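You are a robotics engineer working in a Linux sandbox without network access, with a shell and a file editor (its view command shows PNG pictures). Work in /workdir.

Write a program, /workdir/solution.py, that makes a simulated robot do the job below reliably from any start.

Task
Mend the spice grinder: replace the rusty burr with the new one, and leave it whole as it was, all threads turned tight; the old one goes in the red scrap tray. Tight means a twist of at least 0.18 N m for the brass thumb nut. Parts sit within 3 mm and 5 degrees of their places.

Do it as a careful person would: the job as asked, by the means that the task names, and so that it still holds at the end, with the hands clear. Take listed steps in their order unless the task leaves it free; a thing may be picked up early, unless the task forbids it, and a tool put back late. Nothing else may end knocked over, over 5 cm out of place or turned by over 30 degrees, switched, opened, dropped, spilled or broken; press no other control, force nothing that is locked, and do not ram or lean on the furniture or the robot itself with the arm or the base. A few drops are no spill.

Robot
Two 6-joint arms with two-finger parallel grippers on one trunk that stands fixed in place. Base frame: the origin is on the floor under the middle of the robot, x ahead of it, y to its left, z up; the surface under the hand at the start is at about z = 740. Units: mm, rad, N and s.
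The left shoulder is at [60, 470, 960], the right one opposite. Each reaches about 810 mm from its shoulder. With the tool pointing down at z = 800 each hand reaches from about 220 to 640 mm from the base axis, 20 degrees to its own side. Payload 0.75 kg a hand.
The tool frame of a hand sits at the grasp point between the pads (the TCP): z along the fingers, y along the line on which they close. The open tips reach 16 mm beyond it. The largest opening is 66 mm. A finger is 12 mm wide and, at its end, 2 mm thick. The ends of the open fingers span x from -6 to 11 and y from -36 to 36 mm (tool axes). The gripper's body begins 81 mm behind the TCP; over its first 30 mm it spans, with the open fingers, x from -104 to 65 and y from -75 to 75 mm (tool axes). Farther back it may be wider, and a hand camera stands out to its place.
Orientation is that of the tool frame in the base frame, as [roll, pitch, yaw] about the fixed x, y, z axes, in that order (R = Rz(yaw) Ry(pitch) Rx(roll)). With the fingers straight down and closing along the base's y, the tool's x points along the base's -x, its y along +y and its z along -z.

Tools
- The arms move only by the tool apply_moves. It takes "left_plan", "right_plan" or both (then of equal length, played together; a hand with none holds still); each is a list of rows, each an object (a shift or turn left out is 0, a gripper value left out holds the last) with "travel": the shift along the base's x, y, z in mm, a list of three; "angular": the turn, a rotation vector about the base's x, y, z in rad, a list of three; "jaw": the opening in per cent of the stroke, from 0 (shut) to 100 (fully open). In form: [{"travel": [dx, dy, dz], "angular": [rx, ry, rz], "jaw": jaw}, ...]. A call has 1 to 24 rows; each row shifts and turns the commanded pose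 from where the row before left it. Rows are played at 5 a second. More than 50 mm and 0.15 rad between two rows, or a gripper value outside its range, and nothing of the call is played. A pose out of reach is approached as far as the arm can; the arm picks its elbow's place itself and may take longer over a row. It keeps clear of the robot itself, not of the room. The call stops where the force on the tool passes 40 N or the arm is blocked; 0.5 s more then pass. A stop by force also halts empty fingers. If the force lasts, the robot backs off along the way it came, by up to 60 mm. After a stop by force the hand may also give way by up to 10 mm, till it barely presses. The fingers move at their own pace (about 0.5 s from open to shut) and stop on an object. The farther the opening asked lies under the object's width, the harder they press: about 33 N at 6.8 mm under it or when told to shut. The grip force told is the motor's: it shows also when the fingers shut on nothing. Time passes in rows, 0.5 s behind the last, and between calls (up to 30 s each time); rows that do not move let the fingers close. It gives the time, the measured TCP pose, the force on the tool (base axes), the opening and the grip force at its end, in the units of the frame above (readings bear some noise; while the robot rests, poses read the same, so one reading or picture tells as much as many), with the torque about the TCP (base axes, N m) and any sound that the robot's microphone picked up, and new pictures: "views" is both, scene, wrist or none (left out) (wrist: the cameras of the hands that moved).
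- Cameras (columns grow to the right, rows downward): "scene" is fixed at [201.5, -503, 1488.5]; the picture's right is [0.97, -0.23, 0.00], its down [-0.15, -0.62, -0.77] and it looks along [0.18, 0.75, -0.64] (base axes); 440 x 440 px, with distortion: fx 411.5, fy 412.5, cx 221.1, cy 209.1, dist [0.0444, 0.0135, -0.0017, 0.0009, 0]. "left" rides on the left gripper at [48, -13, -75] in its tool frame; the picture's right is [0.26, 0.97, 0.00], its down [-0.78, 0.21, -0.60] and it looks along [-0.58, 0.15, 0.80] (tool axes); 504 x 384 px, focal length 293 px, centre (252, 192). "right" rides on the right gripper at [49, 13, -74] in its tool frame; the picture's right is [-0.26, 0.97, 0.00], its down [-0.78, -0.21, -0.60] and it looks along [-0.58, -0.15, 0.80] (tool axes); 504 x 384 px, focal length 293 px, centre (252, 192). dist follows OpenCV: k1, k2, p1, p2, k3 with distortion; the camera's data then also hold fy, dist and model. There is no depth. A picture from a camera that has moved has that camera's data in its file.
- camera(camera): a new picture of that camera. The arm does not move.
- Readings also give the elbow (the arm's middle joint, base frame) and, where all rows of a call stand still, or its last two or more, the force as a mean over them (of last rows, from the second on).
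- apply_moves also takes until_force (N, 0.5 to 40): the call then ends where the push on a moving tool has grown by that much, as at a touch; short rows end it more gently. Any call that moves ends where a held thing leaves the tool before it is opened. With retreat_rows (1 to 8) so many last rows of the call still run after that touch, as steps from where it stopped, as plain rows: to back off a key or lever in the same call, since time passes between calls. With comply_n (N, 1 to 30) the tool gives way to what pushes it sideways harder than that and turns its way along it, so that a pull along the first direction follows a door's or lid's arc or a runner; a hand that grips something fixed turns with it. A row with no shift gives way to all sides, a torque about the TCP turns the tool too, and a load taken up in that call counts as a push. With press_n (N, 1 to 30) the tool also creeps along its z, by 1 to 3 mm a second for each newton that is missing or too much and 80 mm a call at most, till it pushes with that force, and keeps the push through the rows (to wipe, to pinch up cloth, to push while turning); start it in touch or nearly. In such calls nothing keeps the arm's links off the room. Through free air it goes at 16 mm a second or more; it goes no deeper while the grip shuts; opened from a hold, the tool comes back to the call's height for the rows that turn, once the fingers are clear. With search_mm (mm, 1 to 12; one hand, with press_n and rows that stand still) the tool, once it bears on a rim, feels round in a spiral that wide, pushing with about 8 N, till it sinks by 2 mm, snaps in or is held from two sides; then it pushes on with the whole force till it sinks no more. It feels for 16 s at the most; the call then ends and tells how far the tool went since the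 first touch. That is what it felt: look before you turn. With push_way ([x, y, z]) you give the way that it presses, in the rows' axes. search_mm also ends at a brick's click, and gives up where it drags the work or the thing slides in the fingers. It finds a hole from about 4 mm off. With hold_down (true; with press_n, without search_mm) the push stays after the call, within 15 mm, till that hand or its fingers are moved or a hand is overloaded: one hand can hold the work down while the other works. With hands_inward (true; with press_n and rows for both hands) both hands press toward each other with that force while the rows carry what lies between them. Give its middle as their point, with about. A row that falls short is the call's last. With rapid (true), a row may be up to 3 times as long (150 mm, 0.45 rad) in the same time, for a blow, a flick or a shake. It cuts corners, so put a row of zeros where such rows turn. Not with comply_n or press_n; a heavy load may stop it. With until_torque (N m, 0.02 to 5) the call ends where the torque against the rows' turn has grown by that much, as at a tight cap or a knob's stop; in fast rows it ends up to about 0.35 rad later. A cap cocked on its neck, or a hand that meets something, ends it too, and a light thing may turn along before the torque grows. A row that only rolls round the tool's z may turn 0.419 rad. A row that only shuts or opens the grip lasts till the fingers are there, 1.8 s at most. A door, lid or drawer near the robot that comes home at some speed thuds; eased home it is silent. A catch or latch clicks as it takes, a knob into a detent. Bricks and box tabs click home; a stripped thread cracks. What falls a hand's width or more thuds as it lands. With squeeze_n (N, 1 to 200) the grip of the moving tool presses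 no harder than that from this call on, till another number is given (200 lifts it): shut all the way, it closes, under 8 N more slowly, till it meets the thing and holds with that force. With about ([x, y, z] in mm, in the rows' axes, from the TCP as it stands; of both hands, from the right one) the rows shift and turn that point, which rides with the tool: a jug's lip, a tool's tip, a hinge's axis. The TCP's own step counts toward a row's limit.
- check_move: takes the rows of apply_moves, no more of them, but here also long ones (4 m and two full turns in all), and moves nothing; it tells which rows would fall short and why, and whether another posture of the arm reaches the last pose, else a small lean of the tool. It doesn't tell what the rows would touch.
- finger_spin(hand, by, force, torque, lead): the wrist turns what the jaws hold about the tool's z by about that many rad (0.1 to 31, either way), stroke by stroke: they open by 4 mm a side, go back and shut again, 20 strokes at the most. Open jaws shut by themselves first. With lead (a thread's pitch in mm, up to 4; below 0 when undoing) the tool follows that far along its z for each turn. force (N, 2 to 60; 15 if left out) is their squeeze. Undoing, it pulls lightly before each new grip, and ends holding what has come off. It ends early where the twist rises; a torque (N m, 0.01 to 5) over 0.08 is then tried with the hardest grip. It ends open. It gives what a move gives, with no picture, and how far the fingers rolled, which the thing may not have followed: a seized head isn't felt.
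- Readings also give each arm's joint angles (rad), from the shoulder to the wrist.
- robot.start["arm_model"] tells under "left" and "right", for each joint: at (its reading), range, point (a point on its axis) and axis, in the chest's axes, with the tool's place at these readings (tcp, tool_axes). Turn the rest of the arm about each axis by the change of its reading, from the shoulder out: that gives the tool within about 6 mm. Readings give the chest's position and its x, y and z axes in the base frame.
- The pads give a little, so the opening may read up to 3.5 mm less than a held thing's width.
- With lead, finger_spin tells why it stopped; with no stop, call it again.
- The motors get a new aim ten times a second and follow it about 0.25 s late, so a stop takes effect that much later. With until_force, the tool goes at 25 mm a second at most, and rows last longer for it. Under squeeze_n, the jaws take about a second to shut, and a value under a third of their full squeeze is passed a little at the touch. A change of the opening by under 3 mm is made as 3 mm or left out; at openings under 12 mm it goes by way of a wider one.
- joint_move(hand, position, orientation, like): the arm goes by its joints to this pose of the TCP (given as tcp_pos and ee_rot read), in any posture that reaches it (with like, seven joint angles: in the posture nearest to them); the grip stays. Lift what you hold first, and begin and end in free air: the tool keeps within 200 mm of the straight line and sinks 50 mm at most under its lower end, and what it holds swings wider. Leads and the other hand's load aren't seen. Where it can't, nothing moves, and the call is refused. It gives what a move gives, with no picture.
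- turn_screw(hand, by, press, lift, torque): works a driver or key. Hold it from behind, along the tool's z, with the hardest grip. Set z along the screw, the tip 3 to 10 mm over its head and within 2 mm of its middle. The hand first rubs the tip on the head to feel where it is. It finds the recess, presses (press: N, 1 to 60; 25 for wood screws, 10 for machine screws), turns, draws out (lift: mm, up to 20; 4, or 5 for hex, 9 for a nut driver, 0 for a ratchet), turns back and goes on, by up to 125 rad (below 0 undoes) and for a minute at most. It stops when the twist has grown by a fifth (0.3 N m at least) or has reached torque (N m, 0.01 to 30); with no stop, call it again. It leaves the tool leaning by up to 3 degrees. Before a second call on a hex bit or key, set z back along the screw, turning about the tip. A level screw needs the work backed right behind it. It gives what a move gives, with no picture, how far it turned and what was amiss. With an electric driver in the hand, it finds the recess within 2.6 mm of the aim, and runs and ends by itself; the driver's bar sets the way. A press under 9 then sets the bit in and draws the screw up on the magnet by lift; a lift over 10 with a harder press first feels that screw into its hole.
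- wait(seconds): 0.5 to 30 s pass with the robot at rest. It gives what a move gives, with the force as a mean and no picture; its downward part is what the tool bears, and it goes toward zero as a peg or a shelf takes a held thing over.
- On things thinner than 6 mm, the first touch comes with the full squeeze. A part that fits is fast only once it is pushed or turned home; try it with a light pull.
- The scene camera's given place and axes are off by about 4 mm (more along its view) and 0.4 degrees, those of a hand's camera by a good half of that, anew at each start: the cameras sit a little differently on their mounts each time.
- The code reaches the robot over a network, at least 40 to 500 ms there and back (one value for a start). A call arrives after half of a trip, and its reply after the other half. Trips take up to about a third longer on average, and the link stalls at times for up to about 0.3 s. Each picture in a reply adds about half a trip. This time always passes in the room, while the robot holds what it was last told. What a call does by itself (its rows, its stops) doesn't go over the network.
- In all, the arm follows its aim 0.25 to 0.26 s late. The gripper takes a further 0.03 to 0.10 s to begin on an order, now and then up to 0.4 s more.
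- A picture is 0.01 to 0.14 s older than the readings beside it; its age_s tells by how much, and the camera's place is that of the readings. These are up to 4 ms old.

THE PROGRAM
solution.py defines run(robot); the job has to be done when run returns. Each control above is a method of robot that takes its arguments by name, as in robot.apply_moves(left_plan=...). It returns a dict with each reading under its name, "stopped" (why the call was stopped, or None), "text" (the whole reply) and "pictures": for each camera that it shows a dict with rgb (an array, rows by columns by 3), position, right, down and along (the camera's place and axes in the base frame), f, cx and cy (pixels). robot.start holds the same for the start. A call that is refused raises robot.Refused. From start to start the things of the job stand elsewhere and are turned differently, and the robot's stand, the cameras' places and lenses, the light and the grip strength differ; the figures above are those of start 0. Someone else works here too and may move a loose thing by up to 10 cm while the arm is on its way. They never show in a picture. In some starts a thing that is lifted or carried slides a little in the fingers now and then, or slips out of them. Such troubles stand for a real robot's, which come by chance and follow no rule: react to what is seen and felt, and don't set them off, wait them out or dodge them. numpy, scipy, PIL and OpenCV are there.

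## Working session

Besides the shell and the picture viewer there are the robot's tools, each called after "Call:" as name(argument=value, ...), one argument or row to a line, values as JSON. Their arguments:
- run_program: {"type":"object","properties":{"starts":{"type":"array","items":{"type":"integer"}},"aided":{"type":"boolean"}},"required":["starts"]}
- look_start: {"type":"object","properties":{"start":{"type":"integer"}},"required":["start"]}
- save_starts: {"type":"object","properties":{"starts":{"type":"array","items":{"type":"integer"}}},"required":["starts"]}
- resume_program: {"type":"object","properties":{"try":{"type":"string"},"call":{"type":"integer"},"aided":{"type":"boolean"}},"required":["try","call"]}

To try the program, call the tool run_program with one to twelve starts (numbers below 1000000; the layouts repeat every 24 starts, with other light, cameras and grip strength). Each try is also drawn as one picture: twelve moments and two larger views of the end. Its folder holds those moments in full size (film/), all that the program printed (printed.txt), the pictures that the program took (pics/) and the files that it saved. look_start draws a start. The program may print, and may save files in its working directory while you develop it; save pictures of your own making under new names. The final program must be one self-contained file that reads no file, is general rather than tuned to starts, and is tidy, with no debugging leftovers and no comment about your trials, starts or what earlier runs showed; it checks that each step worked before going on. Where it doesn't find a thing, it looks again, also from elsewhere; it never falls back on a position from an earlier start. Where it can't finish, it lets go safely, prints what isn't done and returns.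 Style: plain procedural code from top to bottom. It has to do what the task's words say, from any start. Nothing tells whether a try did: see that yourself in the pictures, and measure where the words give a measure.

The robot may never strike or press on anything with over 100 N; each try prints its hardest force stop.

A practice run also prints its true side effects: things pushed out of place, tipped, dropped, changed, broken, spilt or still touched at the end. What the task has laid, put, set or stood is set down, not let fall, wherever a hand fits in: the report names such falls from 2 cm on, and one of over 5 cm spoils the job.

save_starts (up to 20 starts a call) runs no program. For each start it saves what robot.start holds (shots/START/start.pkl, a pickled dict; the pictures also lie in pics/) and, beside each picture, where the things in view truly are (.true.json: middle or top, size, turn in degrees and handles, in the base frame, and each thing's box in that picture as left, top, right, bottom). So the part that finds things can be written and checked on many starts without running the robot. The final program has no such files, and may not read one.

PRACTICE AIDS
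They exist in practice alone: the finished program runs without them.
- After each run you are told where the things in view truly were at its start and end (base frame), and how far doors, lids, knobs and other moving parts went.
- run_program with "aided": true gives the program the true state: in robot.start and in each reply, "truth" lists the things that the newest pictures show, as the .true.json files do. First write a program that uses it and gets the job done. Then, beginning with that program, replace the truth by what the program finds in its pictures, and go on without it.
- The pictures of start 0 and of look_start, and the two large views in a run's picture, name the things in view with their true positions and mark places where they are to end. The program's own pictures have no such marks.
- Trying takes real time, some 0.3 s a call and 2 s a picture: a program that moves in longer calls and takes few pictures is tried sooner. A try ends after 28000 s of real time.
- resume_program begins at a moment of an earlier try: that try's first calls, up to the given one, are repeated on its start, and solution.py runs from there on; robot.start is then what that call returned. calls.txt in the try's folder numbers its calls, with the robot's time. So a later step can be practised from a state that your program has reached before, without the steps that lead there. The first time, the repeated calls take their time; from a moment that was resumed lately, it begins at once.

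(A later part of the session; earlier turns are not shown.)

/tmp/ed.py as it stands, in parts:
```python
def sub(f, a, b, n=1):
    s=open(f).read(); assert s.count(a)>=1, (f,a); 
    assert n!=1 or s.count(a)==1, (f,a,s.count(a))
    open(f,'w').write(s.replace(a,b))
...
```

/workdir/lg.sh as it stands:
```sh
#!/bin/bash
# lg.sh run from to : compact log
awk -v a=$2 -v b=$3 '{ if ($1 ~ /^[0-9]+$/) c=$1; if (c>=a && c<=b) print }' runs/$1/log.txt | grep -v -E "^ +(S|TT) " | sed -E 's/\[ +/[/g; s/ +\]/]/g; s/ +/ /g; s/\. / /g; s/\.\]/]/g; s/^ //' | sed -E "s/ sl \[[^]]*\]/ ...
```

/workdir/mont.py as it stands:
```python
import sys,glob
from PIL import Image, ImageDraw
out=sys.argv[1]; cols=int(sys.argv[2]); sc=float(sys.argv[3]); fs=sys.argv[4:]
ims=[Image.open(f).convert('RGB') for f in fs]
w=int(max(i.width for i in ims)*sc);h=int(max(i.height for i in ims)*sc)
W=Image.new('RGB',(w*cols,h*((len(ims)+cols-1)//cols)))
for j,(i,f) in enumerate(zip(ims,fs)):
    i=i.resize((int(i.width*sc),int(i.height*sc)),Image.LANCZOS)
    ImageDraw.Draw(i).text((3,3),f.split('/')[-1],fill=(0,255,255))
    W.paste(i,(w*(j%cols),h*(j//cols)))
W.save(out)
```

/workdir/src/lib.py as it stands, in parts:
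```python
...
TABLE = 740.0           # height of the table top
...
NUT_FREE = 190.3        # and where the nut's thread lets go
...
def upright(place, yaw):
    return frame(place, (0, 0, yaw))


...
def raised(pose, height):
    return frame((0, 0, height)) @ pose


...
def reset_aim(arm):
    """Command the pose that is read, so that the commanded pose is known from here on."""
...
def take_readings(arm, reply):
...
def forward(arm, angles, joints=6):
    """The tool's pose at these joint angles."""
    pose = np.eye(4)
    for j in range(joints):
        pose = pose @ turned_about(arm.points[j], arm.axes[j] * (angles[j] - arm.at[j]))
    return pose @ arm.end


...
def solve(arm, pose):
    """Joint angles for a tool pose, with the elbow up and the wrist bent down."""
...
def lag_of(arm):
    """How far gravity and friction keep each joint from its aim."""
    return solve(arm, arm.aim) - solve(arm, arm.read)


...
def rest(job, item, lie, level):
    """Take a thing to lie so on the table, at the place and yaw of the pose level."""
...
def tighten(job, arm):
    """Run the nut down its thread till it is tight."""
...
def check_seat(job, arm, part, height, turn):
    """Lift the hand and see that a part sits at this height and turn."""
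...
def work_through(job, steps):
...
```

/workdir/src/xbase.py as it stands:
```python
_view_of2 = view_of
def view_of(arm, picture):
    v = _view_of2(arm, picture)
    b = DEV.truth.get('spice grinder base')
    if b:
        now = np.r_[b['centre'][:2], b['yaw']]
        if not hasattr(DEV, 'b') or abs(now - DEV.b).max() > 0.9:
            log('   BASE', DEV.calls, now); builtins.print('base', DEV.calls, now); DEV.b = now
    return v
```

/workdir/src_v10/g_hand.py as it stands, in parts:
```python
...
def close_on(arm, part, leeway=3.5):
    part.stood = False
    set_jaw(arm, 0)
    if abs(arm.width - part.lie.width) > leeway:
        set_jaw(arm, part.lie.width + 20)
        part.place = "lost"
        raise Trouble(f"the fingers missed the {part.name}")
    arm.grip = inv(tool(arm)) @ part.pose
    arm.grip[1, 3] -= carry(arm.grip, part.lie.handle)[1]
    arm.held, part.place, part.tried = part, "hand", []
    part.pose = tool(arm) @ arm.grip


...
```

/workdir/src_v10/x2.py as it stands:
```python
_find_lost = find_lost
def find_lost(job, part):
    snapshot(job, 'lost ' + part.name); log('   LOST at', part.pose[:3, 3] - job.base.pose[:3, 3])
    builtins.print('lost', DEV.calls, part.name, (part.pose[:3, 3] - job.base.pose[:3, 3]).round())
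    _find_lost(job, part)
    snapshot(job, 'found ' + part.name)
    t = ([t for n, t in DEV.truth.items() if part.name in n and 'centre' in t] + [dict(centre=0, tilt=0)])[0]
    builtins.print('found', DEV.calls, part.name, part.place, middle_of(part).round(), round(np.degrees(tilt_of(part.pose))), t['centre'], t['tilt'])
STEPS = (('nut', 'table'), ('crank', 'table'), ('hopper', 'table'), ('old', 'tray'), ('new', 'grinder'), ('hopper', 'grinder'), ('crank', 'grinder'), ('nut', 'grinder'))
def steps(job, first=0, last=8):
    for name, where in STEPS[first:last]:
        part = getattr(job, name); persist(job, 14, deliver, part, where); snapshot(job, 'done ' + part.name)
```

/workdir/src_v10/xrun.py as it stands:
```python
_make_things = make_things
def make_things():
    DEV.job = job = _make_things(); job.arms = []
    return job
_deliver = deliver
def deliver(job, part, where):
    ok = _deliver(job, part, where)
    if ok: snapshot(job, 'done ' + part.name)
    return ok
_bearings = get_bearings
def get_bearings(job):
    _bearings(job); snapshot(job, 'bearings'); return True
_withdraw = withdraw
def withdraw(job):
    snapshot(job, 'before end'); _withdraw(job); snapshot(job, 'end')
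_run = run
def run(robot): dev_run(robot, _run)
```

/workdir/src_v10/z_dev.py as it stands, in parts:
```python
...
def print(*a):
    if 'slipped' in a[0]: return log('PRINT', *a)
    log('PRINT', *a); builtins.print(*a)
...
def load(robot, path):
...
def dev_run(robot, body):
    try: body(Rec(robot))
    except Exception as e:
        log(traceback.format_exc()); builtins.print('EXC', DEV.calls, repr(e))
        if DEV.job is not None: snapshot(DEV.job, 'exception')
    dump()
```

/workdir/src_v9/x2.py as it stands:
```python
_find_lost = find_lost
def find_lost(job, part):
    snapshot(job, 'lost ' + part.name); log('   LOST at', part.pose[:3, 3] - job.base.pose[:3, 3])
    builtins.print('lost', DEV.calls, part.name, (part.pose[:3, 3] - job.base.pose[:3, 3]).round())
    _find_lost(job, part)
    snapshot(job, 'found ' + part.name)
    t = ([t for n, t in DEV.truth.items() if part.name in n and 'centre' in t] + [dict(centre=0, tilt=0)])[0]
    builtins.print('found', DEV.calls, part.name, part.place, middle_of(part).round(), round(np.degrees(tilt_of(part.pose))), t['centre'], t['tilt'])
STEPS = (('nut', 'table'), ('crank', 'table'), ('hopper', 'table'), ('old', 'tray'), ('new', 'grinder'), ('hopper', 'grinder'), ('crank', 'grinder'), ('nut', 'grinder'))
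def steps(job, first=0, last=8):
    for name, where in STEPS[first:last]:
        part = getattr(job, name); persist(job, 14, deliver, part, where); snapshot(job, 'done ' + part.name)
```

```bash
cd /workdir; grep -n -E "PRINT|STOP|^==|BASE|LOST" runs/059_start157/log.txt | cut -c1-200
```

```text
7:   BASE 6 [389. 151. -20.]
63:== bearings: call 70 t 171.3 real 142 cpu 31
152:   BASE 142 [390. 151. -20.]
173:   STOP 163 stopped in row 17 (left hand): the force on the tool changed by as much as was asked; the commanded pose now lies on the row's line, as far along as the tool got
175:   STOP 164 stopped in row 3 (left hand): the force on the tool changed by as much as was asked; the commanded pose now lies on the row's line, as far along as the tool got
179:== done thumb nut: call 166 t 346.1 real 314 cpu 38
215:   STOP 185 stopped in row 17 (left hand): the force on the tool changed by as much as was asked; the commanded pose now lies on the row's line, as far along as the tool got
217:   STOP 186 stopped in row 3 (left hand): the force on the tool changed by as much as was asked; the commanded pose now lies on the row's line, as far along as the tool got
221:== done crank: call 188 t 384.2 real 347 cpu 39
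259:   STOP 211 stopped in row 17 (left hand): the force on the tool changed by as much as was asked; the commanded pose now lies on the row's line, as far along as the tool got
261:   STOP 212 stopped in row 3 (left hand): the force on the tool changed by as much as was asked; the commanded pose now lies on the row's line, as far along as the tool got
265:== done hopper: call 214 t 434.3 real 395 cpu 41
298:   STOP 231 stopped in row 16 (left hand): the force on the tool changed by as much as was asked; the commanded pose now lies on the row's line, as far along as the tool got
325:   STOP 258 stopped in row 16 (right hand): the force on the tool changed by as much as was asked; the commanded pose now lies on the row's line, as far along as the tool got
332:== done rusty burr: call 262 t 525.0 real 470 cpu 44
362:   STOP 275 stopped in row 1 (right hand): the force on the tool passed its limit at 40 N (the readings are from after the stop); the commanded pose is now the measured one
379:PRINT the new burr does not come to rest where it should; trying again
392:PRINT the new burr does not come to rest where it should; trying again
403:PRINT the new burr does not come to rest where it should; trying again
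416:PRINT the new burr does not come to rest where it should; trying again
429:PRINT the new burr does not come to rest where it should; trying again
443:PRINT the new burr does not come to rest where it should; trying again
456:PRINT the new burr does not come to rest where it should; trying again
485:PRINT the fingers did not get round the new burr; trying again
488:== lost new burr: call 334 t 687.2 real 568 cpu 49
506:   LOST at [  54. -236.    0.]
567:== found new burr: call 376 t 769.2 real 627 cpu 53
619:   STOP 395 stopped in row 3 (right hand): the force on the tool changed by as much as was asked; the commanded pose now lies on the row's line, as far along as the tool got
688:   STOP 432 stopped in row 19 (left hand): the force on the tool changed by as much as was asked; the commanded pose now lies on the row's line, as far along as the tool got
691:   STOP 433 stopped in row 3 (left hand): the force on the tool changed by as much as was asked; the commanded pose now lies on the row's line, as far along as the tool got
762:   STOP 468 stopped in row 6 (left hand): the force on the tool changed by as much as was asked; the commanded pose now lies on the row's line, as far along as the tool got
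766:   STOP 470 stopped in row 10 (left hand): the force on the tool changed by as much as was asked; the commanded pose now lies on the row's line, as far along as the tool got
782:== done new burr: call 475 t 933.5 real 759 cpu 60
857:   STOP 506 stopped in row 17 (left hand): the force on the tool changed by as much as was asked; the commanded pose now lies on the row's line, as far along as the tool got
873:== done hopper: call 511 t 992.0 real 815 cpu 62
954:   STOP 545 stopped in row 13 (left hand): the force on the tool changed by as much as was asked; the commanded pose now lies on the row's line, as far along as the tool got
970:== done crank: call 550 t 1051.3 real 864 cpu 65
1063:   STOP 589 stopped in row 3 (left hand): the force on the tool changed by as much as was asked; the commanded pose now lies on the row's line, as far along as the tool got
1213:   STOP 668 stopped in row 20 (left hand): the torque grew by the amount asked; the commanded pose is now the measured one
1234:== done thumb nut: call 676 t 1254.2 real 1071 cpu 75
1252:== before end: call 676 t 1254.2 real 1071 cpu 75
1275:== end: call 679 t 1262.1 real 1075 cpu 75
```

View /workdir/runs/059_start157/film.png

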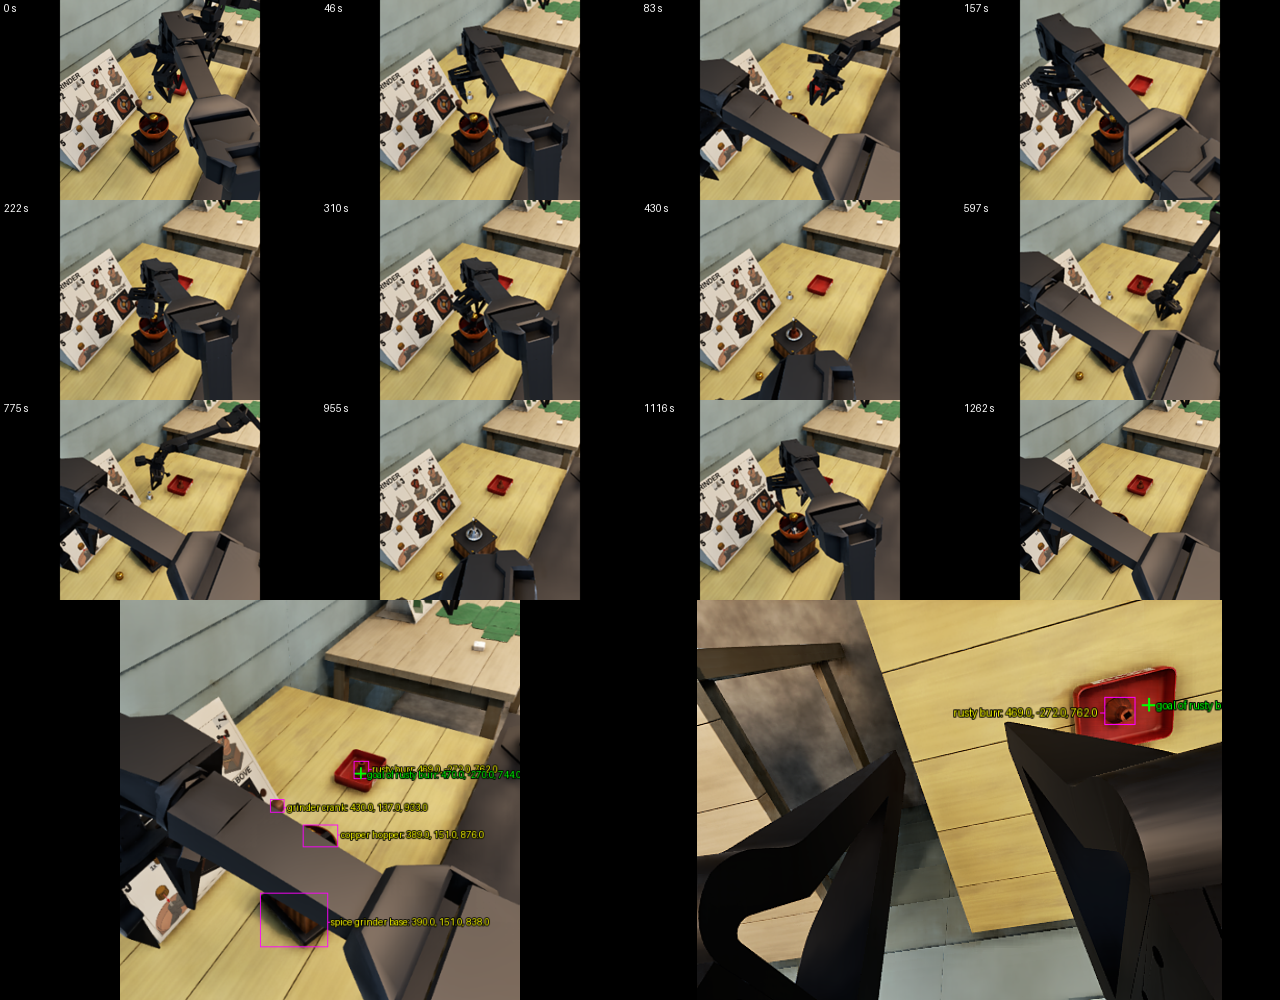

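```bash
cd /workdir; ./lg.sh 059_start157 262 296 220
```

```text
263 527.2 r set_jaw/reach_for [473.3 -267.8 827.5] q5 -0.02 w 43.5 F [0 0.1 -1.2] M [-2 -4 0] 
264 529.5 r travel/reach_for [564.1 -130.7 832.2] q5 0.05 w 43.5 F [-3.4 -2 0.1] M [3 -3 1] 
265 530.6 r reset_aim/reach_for [562 -132.2 825.1] q5 0.05 w 43.5 F [-0.5 -0.1 1] M [-2 -1 2] 
266 531.5 r steady_look/reach_for [561.8 -132.3 824.7] q5 0.05 w 43.5 F [-0.9 0.4 0.9] M [0 -2 1] 
fit 267 ['new burr'] share 0.89 moved [-0.4 -0 1] [0 -0.1 -1.1]
268 533.5 r reach_for/take [565.5 -127.6 794.2] q5 0.07 w 43.5 F [-1.7 -2.2 1.3] M [1 4 1] 
269 534.7 r settle/reach_for [570.3 -122 800.5] q5 0.08 w 43.5 F [-2.4 -1.2 -0.3] M [3 5 -1] 
270 536.4 r reach_for/take [574.2 -119.1 779.8] q5 0.08 w 43.5 F [-3.3 -2 1.7] M [-2 4 -4] 
271 537.4 r steady_look/reach_for [574.3 -119 779.8] q5 0.08 w 43.5 F [-2.7 -1.9 0] M [-2 6 -2] 
fit 272 ['new burr'] share 0.92 moved [0.1 0.1 2] [0 -0.1 -0.2]
273 539.4 r nudge/settle [576.7 -119.7 779.5] q5 0.08 w 43.5 F [-2.1 -1.8 1.4] M [-2 -1 4] 
274 540.8 r nudge/settle [575.5 -118.8 776.1] q5 0.08 w 43.5 F [-3.6 -2.5 0.7] M [0 -4 4] 
STOP 275 stopped in row 1 (right hand): the force on the tool passed its limit at 40 N (the readings are from after the stop); the commanded pose is now the measured one
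TEXT 275 stops so far: 1, the hardest at 40 N
275 541.8 r set_jaw/close_on [575.1 -117.8 778.4] q5 0.08 w 20.0 F [-3 -0.6 1.1] M [5 -1 2] 
TEXT 276 stops so far: 1, the hardest at 40 N
276 543.2 r take/deliver [573.3 -119.5 798.4] q5 0.08 w 20.0 F [0.9 1.5 -1.4] M [-3 1 -3] 
TEXT 277 stops so far: 1, the hardest at 40 N
277 546.7 r travel/set_down [327 9.7 821] q5 0.03 w 20.0 F [1.9 1.9 -0.9] M [0 1 2] 
TEXT 278 stops so far: 1, the hardest at 40 N
278 551.0 r lower/set_down [324.1 8.9 773.6] q5 0.04 w 20.0 F [-0.8 -3 1.5] M [-1 4 1] 
TEXT 279 stops so far: 1, the hardest at 40 N
279 552.4 r lower/set_down [324.9 14 771.4] q5 0.03 w 20.0 F [-1.4 -1.9 0.4] M [-3 0 0] 
TEXT 280 stops so far: 1, the hardest at 40 N
280 553.8 r lower/set_down [325.4 11.8 767.4] q5 0.04 w 20.0 F [0.7 0.3 1.4] M [-2 3 -2] 
TEXT 281 stops so far: 1, the hardest at 40 N
281 555.2 r lower/set_down [323.3 10.1 758.5] q5 0.04 w 20.0 F [-1 -2 0.5] M [-1 2 -2] 
TEXT 282 stops so far: 1, the hardest at 40 N
282 557.0 r set_down/put [321.2 9.4 803.4] q5 0.04 w 20.0 F [0.6 0.2 -1.1] M [1 0 0] 
PRINT the new burr does not come to rest where it should; trying again
TEXT 283 stops so far: 1, the hardest at 40 N
283 559.4 r back_off/persist [321.1 9.4 914.1] q5 0.04 w 20.0 F [0 -0.1 -1.3] M [2 -2 3] 
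TEXT 284 stops so far: 1, the hardest at 40 N
284 562.0 r travel/set_down [434.9 -7.5 822] q5 0.03 w 20.0 F [-3 -1.5 0.7] M [1 -1 1] 
TEXT 285 stops so far: 1, the hardest at 40 N
285 566.2 r lower/set_down [434.8 -9.1 772] q5 0.04 w 20.0 F [0.3 0.4 0.7] M [0 4 -1] 
TEXT 286 stops so far: 1, the hardest at 40 N
286 567.6 r lower/set_down [425.2 -1.1 764.5] q5 0.04 w 20.0 F [-1.9 -1.7 0.4] M [2 -2 -1] 
TEXT 287 stops so far: 1, the hardest at 40 N
287 569.0 r lower/set_down [427.5 -3.4 759.6] q5 0.03 w 20.0 F [-0.4 -0.5 1.2] M [1 1 -1] 
TEXT 288 stops so far: 1, the hardest at 40 N
288 570.9 r set_down/put [426.4 -6.2 798.4] q5 0.03 w 20.0 F [0.7 0.5 -1.4] M [0 -3 0] 
PRINT the new burr does not come to rest where it should; trying again
TEXT 289 stops so far: 1, the hardest at 40 N
289 573.3 r back_off/persist [426.3 -5.8 911] q5 0.02 w 20.0 F [-0.2 0.3 -1.3] M [4 2 1] 
TEXT 290 stops so far: 1, the hardest at 40 N
290 576.3 r travel/set_down [268.5 85.4 824.7] q5 0.05 w 20.0 F [-1.4 -2.9 0.5] M [4 -4 3] 
TEXT 291 stops so far: 1, the hardest at 40 N
291 580.8 r lower/set_down [263.9 84.5 771.5] q5 0.05 w 20.0 F [0.2 -0.2 -0.7] M [-3 2 -4] 
TEXT 292 stops so far: 1, the hardest at 40 N
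292 582.2 r lower/set_down [263.3 85.2 763.6] q5 0.03 w 20.0 F [-1 -2.8 0.3] M [-3 0 -3] 
TEXT 293 stops so far: 1, the hardest at 40 N
293 584.1 r set_down/put [261.6 84.8 806] q5 0.02 w 20.0 F [-0.7 1.3 -1.7] M [-1 -5 -3] 
PRINT the new burr does not come to rest where it should; trying again
TEXT 294 stops so far: 1, the hardest at 40 N
294 586.5 r back_off/persist [260.5 84.3 917.4] q5 0.02 w 20.0 F [0 0.3 -1.1] M [-3 0 0] 
TEXT 295 stops so far: 1, the hardest at 40 N
295 590.0 r travel/set_down [298.7 -92.3 821.2] q5 0.05 w 20.0 F [-0.1 1.6 -0.7] M [1 -1 1] 
TEXT 296 stops so far: 1, the hardest at 40 N
296 594.3 r lower/set_down [298.5 -95.3 775.6] q5 0.04 w 20.0 F [0.3 0.4 0.5] M [-1 2 2] 
TEXT 297 stops so far: 1, the hardest at 40 N
```

```bash
cd /workdir; grep -A17 "== done rusty" runs/059_start153/log.txt | cut -c1-160; ls runs/059_start153/*.pkl; cat src/x9.py; cat src/x8.py | head -30; cat src/build.sh
```

```text
== done rusty burr: call 216 t 419.9 real 385 cpu 33
      S grinder table [529.9 302.1 740.6] yaw -85.4 tilt 0.1
      S rusty burr tray [439.6 -30.5 743.8] yaw -124.5 tilt 0.9
      S new burr table [474.3 179.2 740. ] yaw 21.7 tilt 0.0
      S hopper table [354.6 144.  740. ] yaw -137.9 tilt 0.0
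      S crank table [463.7 612.5 740. ] yaw 20.1 tilt 0.0
      S thumb nut table [471.3 462.4 740. ] yaw 169.0 tilt 0.0
      S scrap tray table [438.3 -26.9 739.2] yaw 23.2 tilt 0.2
      S left [ 0.7  0.3 -0.4 -2.1  0.7  3.1] [0.9 0.1 1.7] [-0.  0. -0.]
      S right [ 0.8  0.2  0.  -1.3 -0.9 -2.7] [-2.  -0.7  2.4] [ 0.2  0.2 -0. ]
       TT spice grinder base [531.0, 301.0, 838.0] -85.0 0 [740.0, 936.0]
       TT new burr [474.0, 177.0, 758.0] 21.0 0 [740.0, 776.0]
       TT copper hopper [355.0, 142.0, 776.0] -138.0 0 [740.0, 812.0]
       TT grinder crank [506.0, 628.0, 761.0] 20.0 0 [740.0, 782.0]
       TT brass thumb nut [473.0, 462.0, 750.0] 75.0 0 [740.0, 761.0]
       TT rusty burr [440.0, -33.0, 762.0] -125.0 0 [744.0, 780.0]
       TT leaflet [758.0, 350.0, 873.0] -88.0 0 [740.0, 1005.0]
       TT red scrap tray [439.0, -28.0, 755.0] -156.0 0 [740.0, 770.0]
runs/059_start153/state_144.pkl
runs/059_start153/state_164.pkl
runs/059_start153/state_186.pkl
runs/059_start153/state_216.pkl
runs/059_start153/state_261.pkl
runs/059_start153/state_299.pkl
runs/059_start153/state_331.pkl
runs/059_start153/state_454.pkl
runs/059_start153/state_456.pkl
runs/059_start153/state_68.pkl
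runs/059_start153/views.pkl
def run(robot):
    def body(robot):
        job = make_things(); job.robot = robot; DEV.job = job
        import glob
        old = pickle.load(open(sorted(glob.glob('/workdir/runs/046_start109/state_*.pkl'))[0], 'rb'))
        arm = old.arms[0]; arm.robot = robot; arm.offsets = np.zeros(6); arm.held = None; arm.slack = np.zeros(6)
        take_readings(arm, robot.start); arm.aim = forward(arm, solve(arm, arm.read) + np.array([0, -0.015, 0.01, 0, 0.005, 0]))
        job.arms = [arm]
        builtins.print('before', arm.angles * 100, tool(arm)[:3, 3])
        view = look_at(job, arm, np.array([425, 490, TABLE]), 280)
        builtins.print('after', arm.angles * 100, tool(arm)[:3, 3], view is not None, DEV.calls)
    dev_run(robot, body)
def run(robot):
    import re
    job = make_things(); job.arms = []
    out = []
    for name in ('right',):
        arm = make_arm(robot, name)
        _use = [a for a in ('left', 'right') if a != name][0]
        other = make_arm(robot, _use)
        move(other, outlook(other))
        move(arm, outlook(arm))
        first = True
        for y, z, roll, (pw, pitch) in product((-470, -350, -250, -170, -90, 0, 80), (752, 778, 815, 880, 960), (0, 0.8, -0.8, 1.57, -1.57, 2.3, -2.3), ((0, 0), (0, 0.45), (np.pi, 0.45))):
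            if pitch and (z not in (752, 778) or roll not in (0, 1.57, -1.57)): continue
            poses = []
            for x in 340 - 10 * np.arange(23):
                b = bearing(arm, (250, y))
                poses.append(pointing_down((x, y, z), b + pw, pitch) @ frame(turn=(0, 0, roll - pw)))
            path = [arm.aim, raised(poses[0], 60)] + poses
            rows = [{"travel": s[:3].round(3).tolist(), "angular": s[3:].round(5).tolist()} for s in map(gap, path, path[1:])]
            try: r = robot.check_move(**{name + '_plan': rows}); text = r['text']
            except robot.Refused as e: text = 'REFUSED ' + str(e)
            if first: builtins.print(text); first = False
            out.append((name, y, z, roll, pw, pitch, np.array(poses), text))
    pickle.dump(out, open('probe.pkl', 'wb'))
#!/bin/bash
cd /workdir/src; cat [a-y]_*.py > lib.py; if [ -n "$1" ]; then cat lib.py z_dev.py "$@" > ../solution.py; else cp lib.py ../solution.py; fi; python3 -m pyflakes ../solution.py 2>/dev/null; python3 -m py_compile ../solution.py
```

```bash
cd /workdir/src; python3 - <<'E'
exec(open('/tmp/ed.py').read())
sub('g_hand.py', '''    if abs(arm.width - part.lie.width) > leeway:
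''', '''    if arm.stopped or abs(arm.width - part.lie.width) > leeway:
''')
E
cat > xroom.py <<'E'
def run(robot):
    def body(robot):
        job = load(robot, '/workdir/runs/059_start153/state_216.pkl')
        for arm in job.arms:
            take_readings(arm, robot.start); arm.aim = arm.read; reset_aim(arm)
        rest(job, job.hopper, job.hopper.lie, upright((342, 159, TABLE), np.radians(-138)))
        steps = [(job.new, "grinder"), (job.hopper, "grinder"), (job.crank, "grinder"), (job.nut, "grinder")]
        work_through(job, steps[:2])
        withdraw(job)
    dev_run(robot, body)
E
./build.sh xbase.py x2.py xrun.py xroom.py
```

```text
(no output)
```

Call:
resume_program(
  try="058_start153",
  call=249,
  aided=true,
)

```text
start 153: the program ran to its end; ended at 686 s after 123 calls; force stops 0; side effects: none; picture: runs/060_start153/film.png
truly, at the start (base frame, mm): spice grinder base middle [531.0, 301.0, 838.0], turned -85.0 degrees; new burr middle [474.0, 177.0, 758.0], turned 21.0 degrees; copper hopper middle [531.0, 301.0, 876.0], turned -85.0 degrees; grinder crank middle [535.0, 257.0, 933.0], turned -85.0 degrees; brass thumb nut middle [531.0, 301.0, 934.0], turned -85.0 degrees; rusty burr middle [531.0, 301.0, 858.0], turned -85.0 degrees
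truly, at the end (base frame, mm): spice grinder base middle [531.0, 301.0, 838.0], turned -85.0 degrees; new burr middle [531.0, 300.0, 858.0], turned 5.0 degrees; copper hopper middle [531.0, 300.0, 876.0], turned -85.0 degrees; brass thumb nut middle [474.0, 461.0, 750.0], turned -11.0 degrees; rusty burr middle [442.0, -29.0, 762.0], turned -123.0 degrees; scrap top [439.0, -28.0, 744.0], turned -156.0 degrees
base 223 [531. 301. -85.]
the fingers did not get round the new burr; trying again
lost 224 new burr [ -56. -123.   -1.]
found 237 new burr table [388. 203. 758.] 0 [388.0, 202.0, 758.0] 0
the hopper is in the way of the new burr; moving it aside
```

```bash
cd /workdir; ls runs/058_start156/film; python3 - <<'E'
from PIL import Image, ImageDraw
import glob
fs=sorted(glob.glob('runs/058_start156/film/*'))
ims=[Image.open(f) for f in fs]; print([i.size for i in ims])
ims=[(f,i) for f,i in zip(fs,ims) if i.size==ims[0].size][:12]
W=Image.new('RGB',(4*330,3*330))
for k,(f,i) in enumerate(ims):
    s=i.size[0]/200
    c=i.crop((int(75*s),int(95*s),int(130*s),int(150*s))).resize((330,330),Image.LANCZOS)
    d=ImageDraw.Draw(c); d.text((3,3),f.split('/')[-1],fill='white')
    for g in range(0,330,55): d.line((g,0,g,330),fill=(0,255,255)); d.line((0,g,330,g),fill=(0,255,255))
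    W.paste(c,(330*(k%4),330*(k//4)))
W.save('/tmp/f156.png')
E
```

```text
00_0s.png
01_24s.png
02_65s.png
03_91s.png
04_159s.png
05_202s.png
06_279s.png
07_355s.png
08_493s.png
09_607s.png
10_790s.png
11_846s.png
[(640, 400), (640, 400), (640, 400), (640, 400), (640, 400), (640, 400), (640, 400), (640, 400), (640, 400), (640, 400), (640, 400), (640, 400)]
```

View /tmp/f156.png

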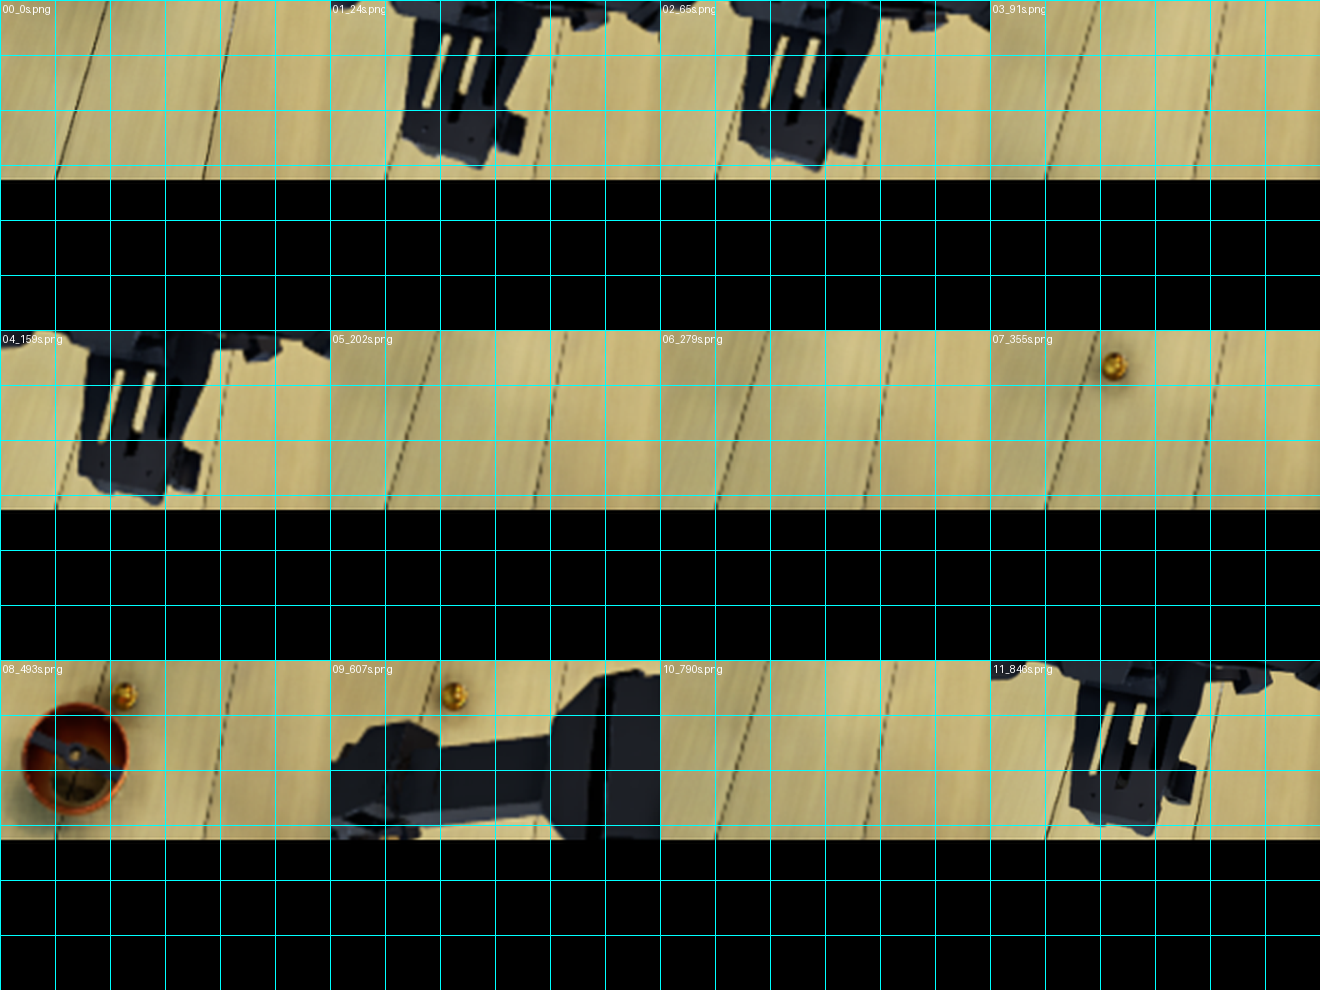

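```bash
cd /workdir; python3 - <<'E'
from PIL import Image, ImageDraw
import glob
fs=sorted(glob.glob('runs/058_start156/film/*'))
fs=[fs[i] for i in (0,3,5,6,7,8,9,10)]
W=Image.new('RGB',(4*300,2*300))
for k,f in enumerate(fs):
    c=Image.open(f).crop((272,200,372,300)).resize((300,300),Image.LANCZOS)
    d=ImageDraw.Draw(c); d.text((3,3),f.split('/')[-1],fill='white')
    for g in range(0,300,50): d.line((g,0,g,300),fill=(0,255,255)); d.line((0,g,300,g),fill=(0,255,255))
    W.paste(c,(300*(k%4),300*(k//4)))
W.save('/tmp/f156.png')
E
```

```text
(no output)
```

View /tmp/f156.png

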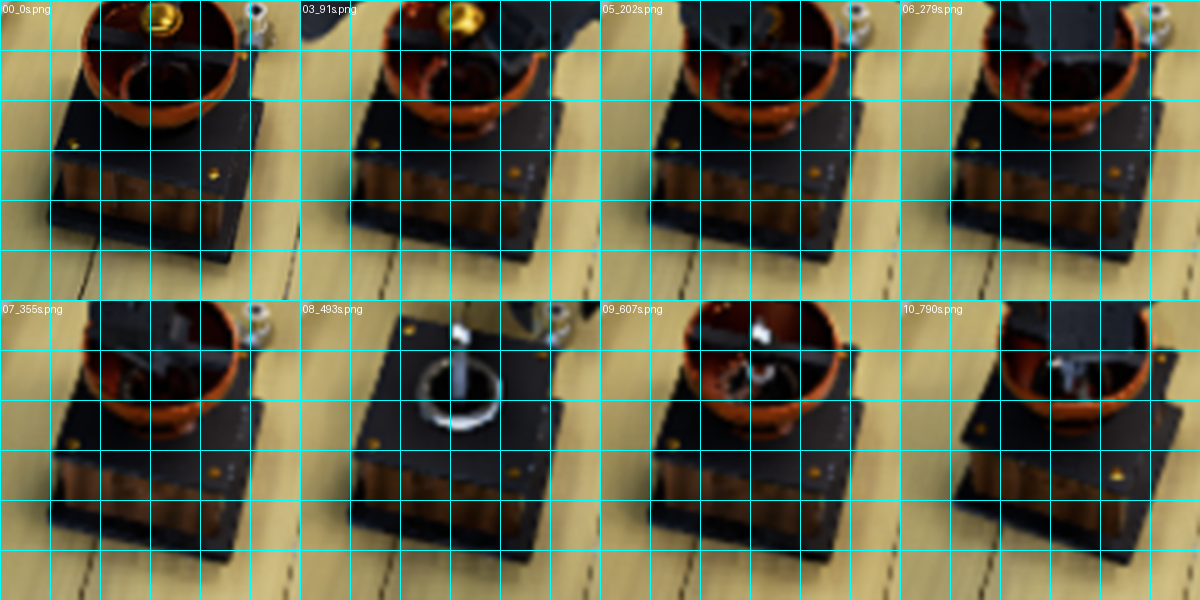

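```bash
cd /workdir; awk '$2>600 && /camera/' runs/058_start156/calls.txt | tr '\n' ';'; echo; ls runs/058_start156/pics/*.png | tail -24 | tr '\n' ' '; python3 mont.py /tmp/m.png 5 0.5 $(ls runs/058_start156/pics/*.png | tail -20)
```

```text
327 600.5 s camera;333 607.5 s camera;338 616.7 s camera;347 627.6 s camera;360 645.4 s camera;366 656.6 s camera;371 662.2 s camera;378 672.8 s camera;382 676.8 s camera;391 693.1 s camera;397 699.4 s camera;401 704.0 s camera;404 707.7 s camera;412 721.2 s camera;422 738.2 s camera;429 751.2 s camera;440 769.3 s camera;450 785.5 s camera;459 800.9 s camera;469 820.1 s camera;481 837.6 s camera;
runs/058_start156/pics/344_left.png runs/058_start156/pics/353_left.png runs/058_start156/pics/364_left.png runs/058_start156/pics/370_left.png runs/058_start156/pics/377_left.png runs/058_start156/pics/382_left.png runs/058_start156/pics/391_left.png runs/058_start156/pics/405_left.png runs/058_start156/pics/411_left.png runs/058_start156/pics/416_left.png runs/058_start156/pics/423_left.png runs/058_start156/pics/428_left.png runs/058_start156/pics/437_left.png runs/058_start156/pics/443_left.png runs/058_start156/pics/447_left.png runs/058_start156/pics/450_left.png runs/058_start156/pics/459_left.png runs/058_start156/pics/469_left.png runs/058_start156/pics/477_left.png runs/058_start156/pics/488_left.png runs/058_start156/pics/498_left.png runs/058_start156/pics/508_left.png runs/058_start156/pics/518_left.png runs/058_start156/pics/531_left.png 
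```

View /tmp/m.png

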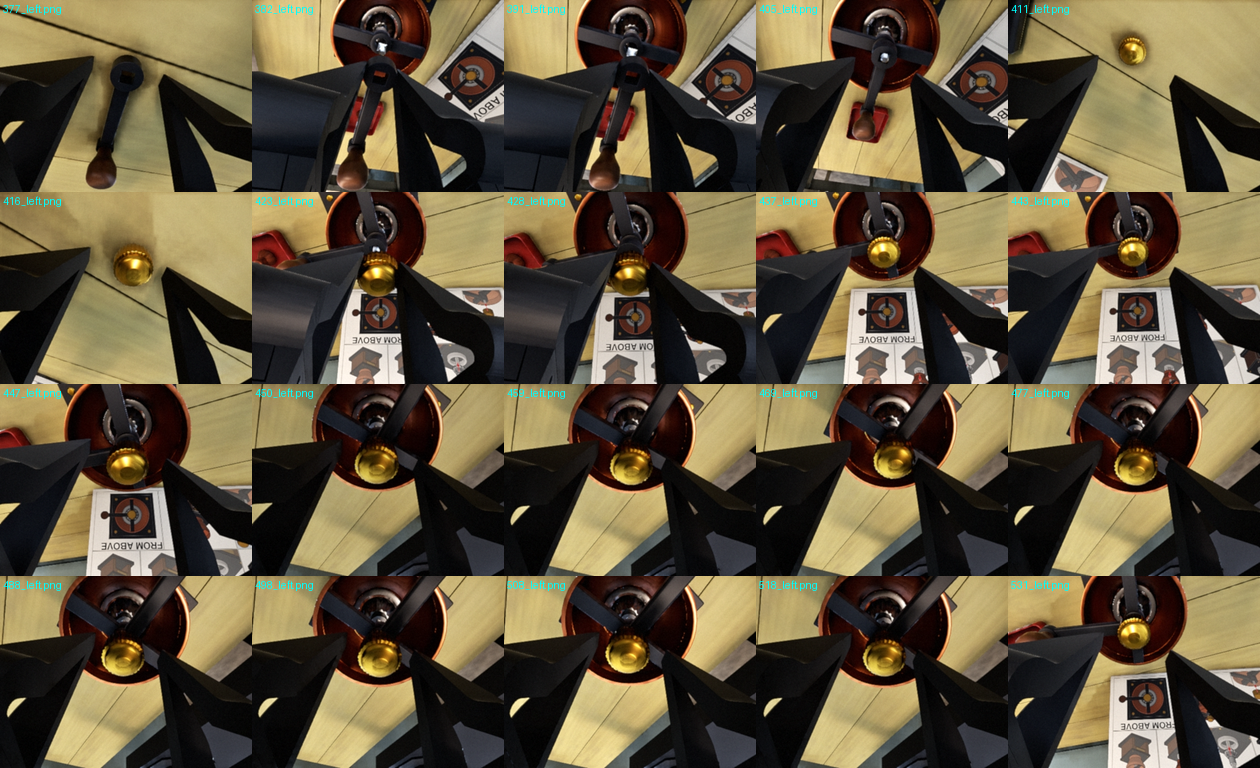

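```bash
cd /workdir; cat src/d_see.py | sed -n 1,110p; cat runs/058_start156/pics/459_left.json; sed -n 400,484p runs/058_start156/calls.txt | awk '{printf "%s:%s:%s ", $1, $2, substr($4,1,3)}'
```

```text
# ---------------------------------------------------------------- pictures

def look(arm):
    picture = arm.robot.camera(camera=arm.name)["pictures"][arm.name]
    return view_of(arm, picture)


def view_of(arm, picture):
    view = SimpleNamespace(arm=arm, angles=arm.angles, read=arm.read, width=arm.width,
                           rgb=np.array(picture["rgb"], np.float32)[..., :3], focal=picture["f"],
                           centre=np.array([picture["cx"], picture["cy"]]) - 0.5)
    view.size = np.array(view.rgb.shape[1::-1])
    red, green, blue = cv2.split(view.rgb + 4)
    yellow = (green > 1.25 * blue) & (green > 0.7 * red) & (green < 1.1 * red) & (green > 70)
    view.table = np.median(view.rgb[yellow], axis=0) if yellow.sum() > 500 else COLOURS[0]
    view.hues = hues(view.rgb / view.table)
    place_camera(view)
    return view


def hues(colours):
    """Warmth, blueness and lightness of colours that are given as multiples of the table's."""
    red, green, blue = np.moveaxis(colours, -1, 0)
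    light = (red + green) / 2
    return np.stack([1.3 * (red - green) / (red + green + 0.1),
                     (blue - light) / (blue + light + 0.1),
                     0.8 * (light - 1) / (light + 1)], -1)


def camera_on(arm):
    return frame(arm.mount[:3], arm.mount[3:]) @ arm.camera


def place_camera(view):
    """Set the camera's pose, and mask what the fingers hide, by the arm's present calibration."""
    view.eye = camera_on(view.arm)
    covered = np.zeros(view.rgb.shape[:2], np.uint8)
    for side, sections in product((-1, 1), FINGER_COVERS):
        corners = pixels(view, finger_corners(view.width, side, sections))
        cv2.fillConvexPoly(covered, cv2.convexHull(corners.round().astype(np.int32)), 1)
    view.mask = cv2.dilate(covered, np.ones((9, 9))) > 0
    view.eye = tool(view.arm, view) @ view.eye


def pixels(view, points):
    local = carry(inv(view.eye), points)
    return view.focal * local[..., :2] / np.maximum(local[..., 2:], 1e-3) + view.centre


def rays(view, spots):
    flat = (np.asarray(spots, float) - view.centre) / view.focal
    return np.concatenate([flat, np.ones(flat.shape[:-1] + (1,))], -1)


def on_level(view, spot, height):
    """The point at a given height that a pixel shows."""
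    way = view.eye[:3, :3] @ rays(view, spot)
    return view.eye[:3, 3] + way * (height - view.eye[2, 3]) / min(way[2], -0.05)


def in_sight(view, spots):
    """Which pixels lie in the picture and are not hidden by the fingers."""
    inside = ((spots > 4) & (spots < view.size - 5)).all(-1)
    column, row = np.where(inside[..., None], spots, 0).round().astype(int).T
    return inside & ~view.mask[row, column].T


def find_edges(view, scene, others, reach):
    """Look across each visible edge of a scene's model for the step in colour it should make."""
    points, beside = outline(view.eye, scene)
    spots = pixels(view, points)
    along = pixels(view, beside) - spots
    along /= norm(along, axis=1)[:, None] + 1e-12
    across = along[:, ::-1] * (-1, 1)
    depth = carry(inv(view.eye), points)[:, 2]
    keep = np.flatnonzero(in_sight(view, spots))

    offsets = np.array([-2, -0.25, 0.25, 2])[:, None, None]
    probes = rays(view, spots[keep] + offsets * across[keep]).reshape(-1, 3)
    met, paint = (a.reshape(4, -1) for a in cast(view.eye, scene + others, probes))
    step = COLOURS[paint[2]] - COLOURS[paint[1]]
    plain = np.flatnonzero((norm(step, axis=1) > 40) & (abs(met[1:3].min(0) - depth[keep]) < 7)
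                           & (paint[0] == paint[1]) & (paint[2] == paint[3]))
    plain = plain[np.unique(spots[keep[plain]] // 3, axis=0, return_index=True)[1]]
    if len(plain) < 8:
        return None
    keep, step = keep[plain], step[plain]
    points, spots, along, across = points[keep], spots[keep], along[keep], across[keep]

    shifts = np.arange(-reach - 2, reach + 2.1, 0.5)
    profile = 0
    for aside in (-1, 0, 1):
        grid = (spots + aside * along)[:, None] + shifts[:, None] * across[:, None]
        colours = cv2.remap(view.rgb, grid.astype(np.float32), None, cv2.INTER_LINEAR,
                            borderMode=cv2.BORDER_REPLICATE)
        profile = profile + (colours * step[:, None]).sum(2) / (3 * norm(step, axis=1)[:, None])
    slope = 2 * gaussian_filter1d(profile, 1.4, axis=1, order=1, mode="nearest")
    before, middle, after, shifts = slope[:, :-2], slope[:, 1:-1], slope[:, 2:], shifts[1:-1]
    peaks = (middle >= before) & (middle > after) & (abs(shifts) <= reach)
    merit = np.where(peaks, middle * np.exp(-0.5 * (shifts / reach) ** 2), 0)
    best = np.arange(len(merit)), merit.argmax(1)
    curve = np.minimum(before - 2 * middle + after, -1e-6)
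    shift = (shifts + 0.25 * (before - after) / curve)[best]
    shift += 0.3 * np.sign(step.sum(1))         # blur moves an edge toward its darker side
    found = (merit[best] > 0) & (middle[best] > np.maximum(3, 0.06 * norm(step, axis=1)))
    if found.sum() < 8:
        return None
    return SimpleNamespace(points=points[found], across=across[found], sought=len(found),
                           spots=(spots + shift[:, None] * across)[found])

{"position": [474.2, 103.5, 1024.1], "right": [-0.8477, -0.5288, -0.0409], "down": [-0.4405, 0.6588, 0.6099], "along": [-0.2955, 0.5351, -0.7913], "f": 293.3, "cx": 252.0, "cy": 192.0, "age_s": 0.028}400:703.8:app 401:704.0:cam 402:706.5:app 403:707.5:app 404:707.7:cam 405:709.5:app 406:710.8:app 407:712.1:app 408:715.5:app 409:716.8:app 410:720.1:app 411:721.0:app 412:721.2:cam 413:723.6:app 414:724.9:app 415:726.2:app 416:727.9:app 417:731.2:app 418:732.5:app 419:733.6:app 420:737.1:app 421:738.0:app 422:738.2:cam 423:740.6:app 424:741.9:app 425:745.2:app 426:746.5:app 427:749.8:app 428:750.8:app 429:751.2:cam 430:753.6:app 431:754.9:app 432:756.2:app 433:757.5:app 434:758.9:app 435:760.2:app 436:763.5:app 437:764.8:app 438:768.2:app 439:769.1:app 440:769.3:cam 441:771.1:app 442:772.5:app 443:773.8:app 444:775.1:app 445:776.5:app 446:779.8:app 447:781.0:app 448:784.4:app 449:785.2:app 450:785.5:cam 451:787.9:app 452:789.0:app 453:790.4:app 454:791.7:app 455:795.0:app 456:796.3:app 457:799.7:app 458:800.7:app 459:800.9:cam 460:802.7:app 461:804.0:app 462:805.3:app 463:806.6:app 464:812.1:app 465:814.4:app 466:815.7:app 467:819.0:app 468:819.9:app 469:820.1:cam 470:822.0:app 471:823.3:app 472:824.6:app 473:825.9:app 474:827.8:app 475:831.6:app 476:832.5:app 477:833.6:app 478:834.9:app 479:836.4:app 480:837.4:app 481:837.6:cam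 482:839.4:app 483:840.5:app 484:845.7:app 
```

```bash
cd /workdir; grep "^==" runs/059_start156/log.txt; cd src; cat > xtight.py <<'E'
_roll = roll
def roll(arm, angle, pace=0.41, **options):
    if not arm.held or abs(angle) < 1: return _roll(arm, angle, pace, **options)
    for _ in range(6):
        _roll(arm, angle / 6, pace, **options)
        if arm.stopped: break
def run(robot):
    def body(robot):
        import glob
        job = load(robot, sorted(glob.glob('/workdir/runs/059_start156/state_3*.pkl'))[-1])
        arm = job.main
        take_readings(arm, robot.start); arm.aim = forward(arm, solve(arm, arm.read) + lag_of(arm) * 0 + np.array([0, -0.015, 0.01, 0, 0.005, 0])); reset_aim(arm)
        job.nut.place = 'grinder'; job.nut.lie = job.nut.lies[0]; job.nut.pose = raised(job.base.pose, NUT_FREE)
        tighten(job, arm)
        check_seat(job, arm, job.nut, job.nut.seat, 0)
    dev_run(robot, body)
E
./build.sh xbase.py x2.py xrun.py xtight.py
```

```text
== bearings: call 73 t 170.1 real 142 cpu 30
== done thumb nut: call 149 t 299.7 real 292 cpu 36
== done crank: call 173 t 343.4 real 328 cpu 37
== done hopper: call 195 t 383.3 real 365 cpu 39
== done rusty burr: call 237 t 458.5 real 428 cpu 42
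== done new burr: call 275 t 521.0 real 484 cpu 45
== done hopper: call 306 t 567.1 real 528 cpu 48
== done crank: call 343 t 619.4 real 578 cpu 51
== done thumb nut: call 462 t 801.1 real 782 cpu 60
== before end: call 462 t 801.1 real 782 cpu 60
== end: call 464 t 807.0 real 786 cpu 60
```

Call:
resume_program(
  try="058_start156",
  call=401,
  aided=true,
)

```text
start 156: the program ran to its end; ended at 878 s after 122 calls; force stops 0; side effects: none; picture: runs/061_start156/film.png
truly, at the start (base frame, mm): spice grinder base middle [448.0, 149.0, 838.0], turned -90.0 degrees; new burr middle [401.0, 10.0, 758.0], turned -31.0 degrees; copper hopper middle [448.0, 149.0, 876.0], turned -90.0 degrees; grinder crank middle [448.0, 105.0, 933.0], turned -90.0 degrees; brass thumb nut middle [448.0, 149.0, 934.0], turned -90.0 degrees; rusty burr middle [448.0, 149.0, 858.0], turned -90.0 degrees; scrap top [470.0, -120.0, 744.0], turned -90.0 degrees; red scrap tray middle [470.0, -120.0, 755.0], turned -90.0 degrees
truly, at the end (base frame, mm): spice grinder base middle [446.0, 148.0, 838.0], turned -91.0 degrees; new burr middle [446.0, 148.0, 858.0], turned -1.0 degrees; copper hopper middle [445.0, 148.0, 876.0], turned -92.0 degrees; grinder crank middle [444.0, 104.0, 933.0], turned -93.0 degrees; brass thumb nut middle [446.0, 148.0, 934.0], turned -20.0 degrees; rusty burr middle [471.0, -121.0, 762.0], turned -120.0 degrees; leaflet middle [747.0, 200.0, 873.0], turned -104.0 degrees; red scrap tray middle [470.0, -120.0, 755.0], turned -90.0 degrees
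base 350 [448. 149. -90.]
base 394 [447. 148. -91.]
base 451 [446. 148. -91.]
```

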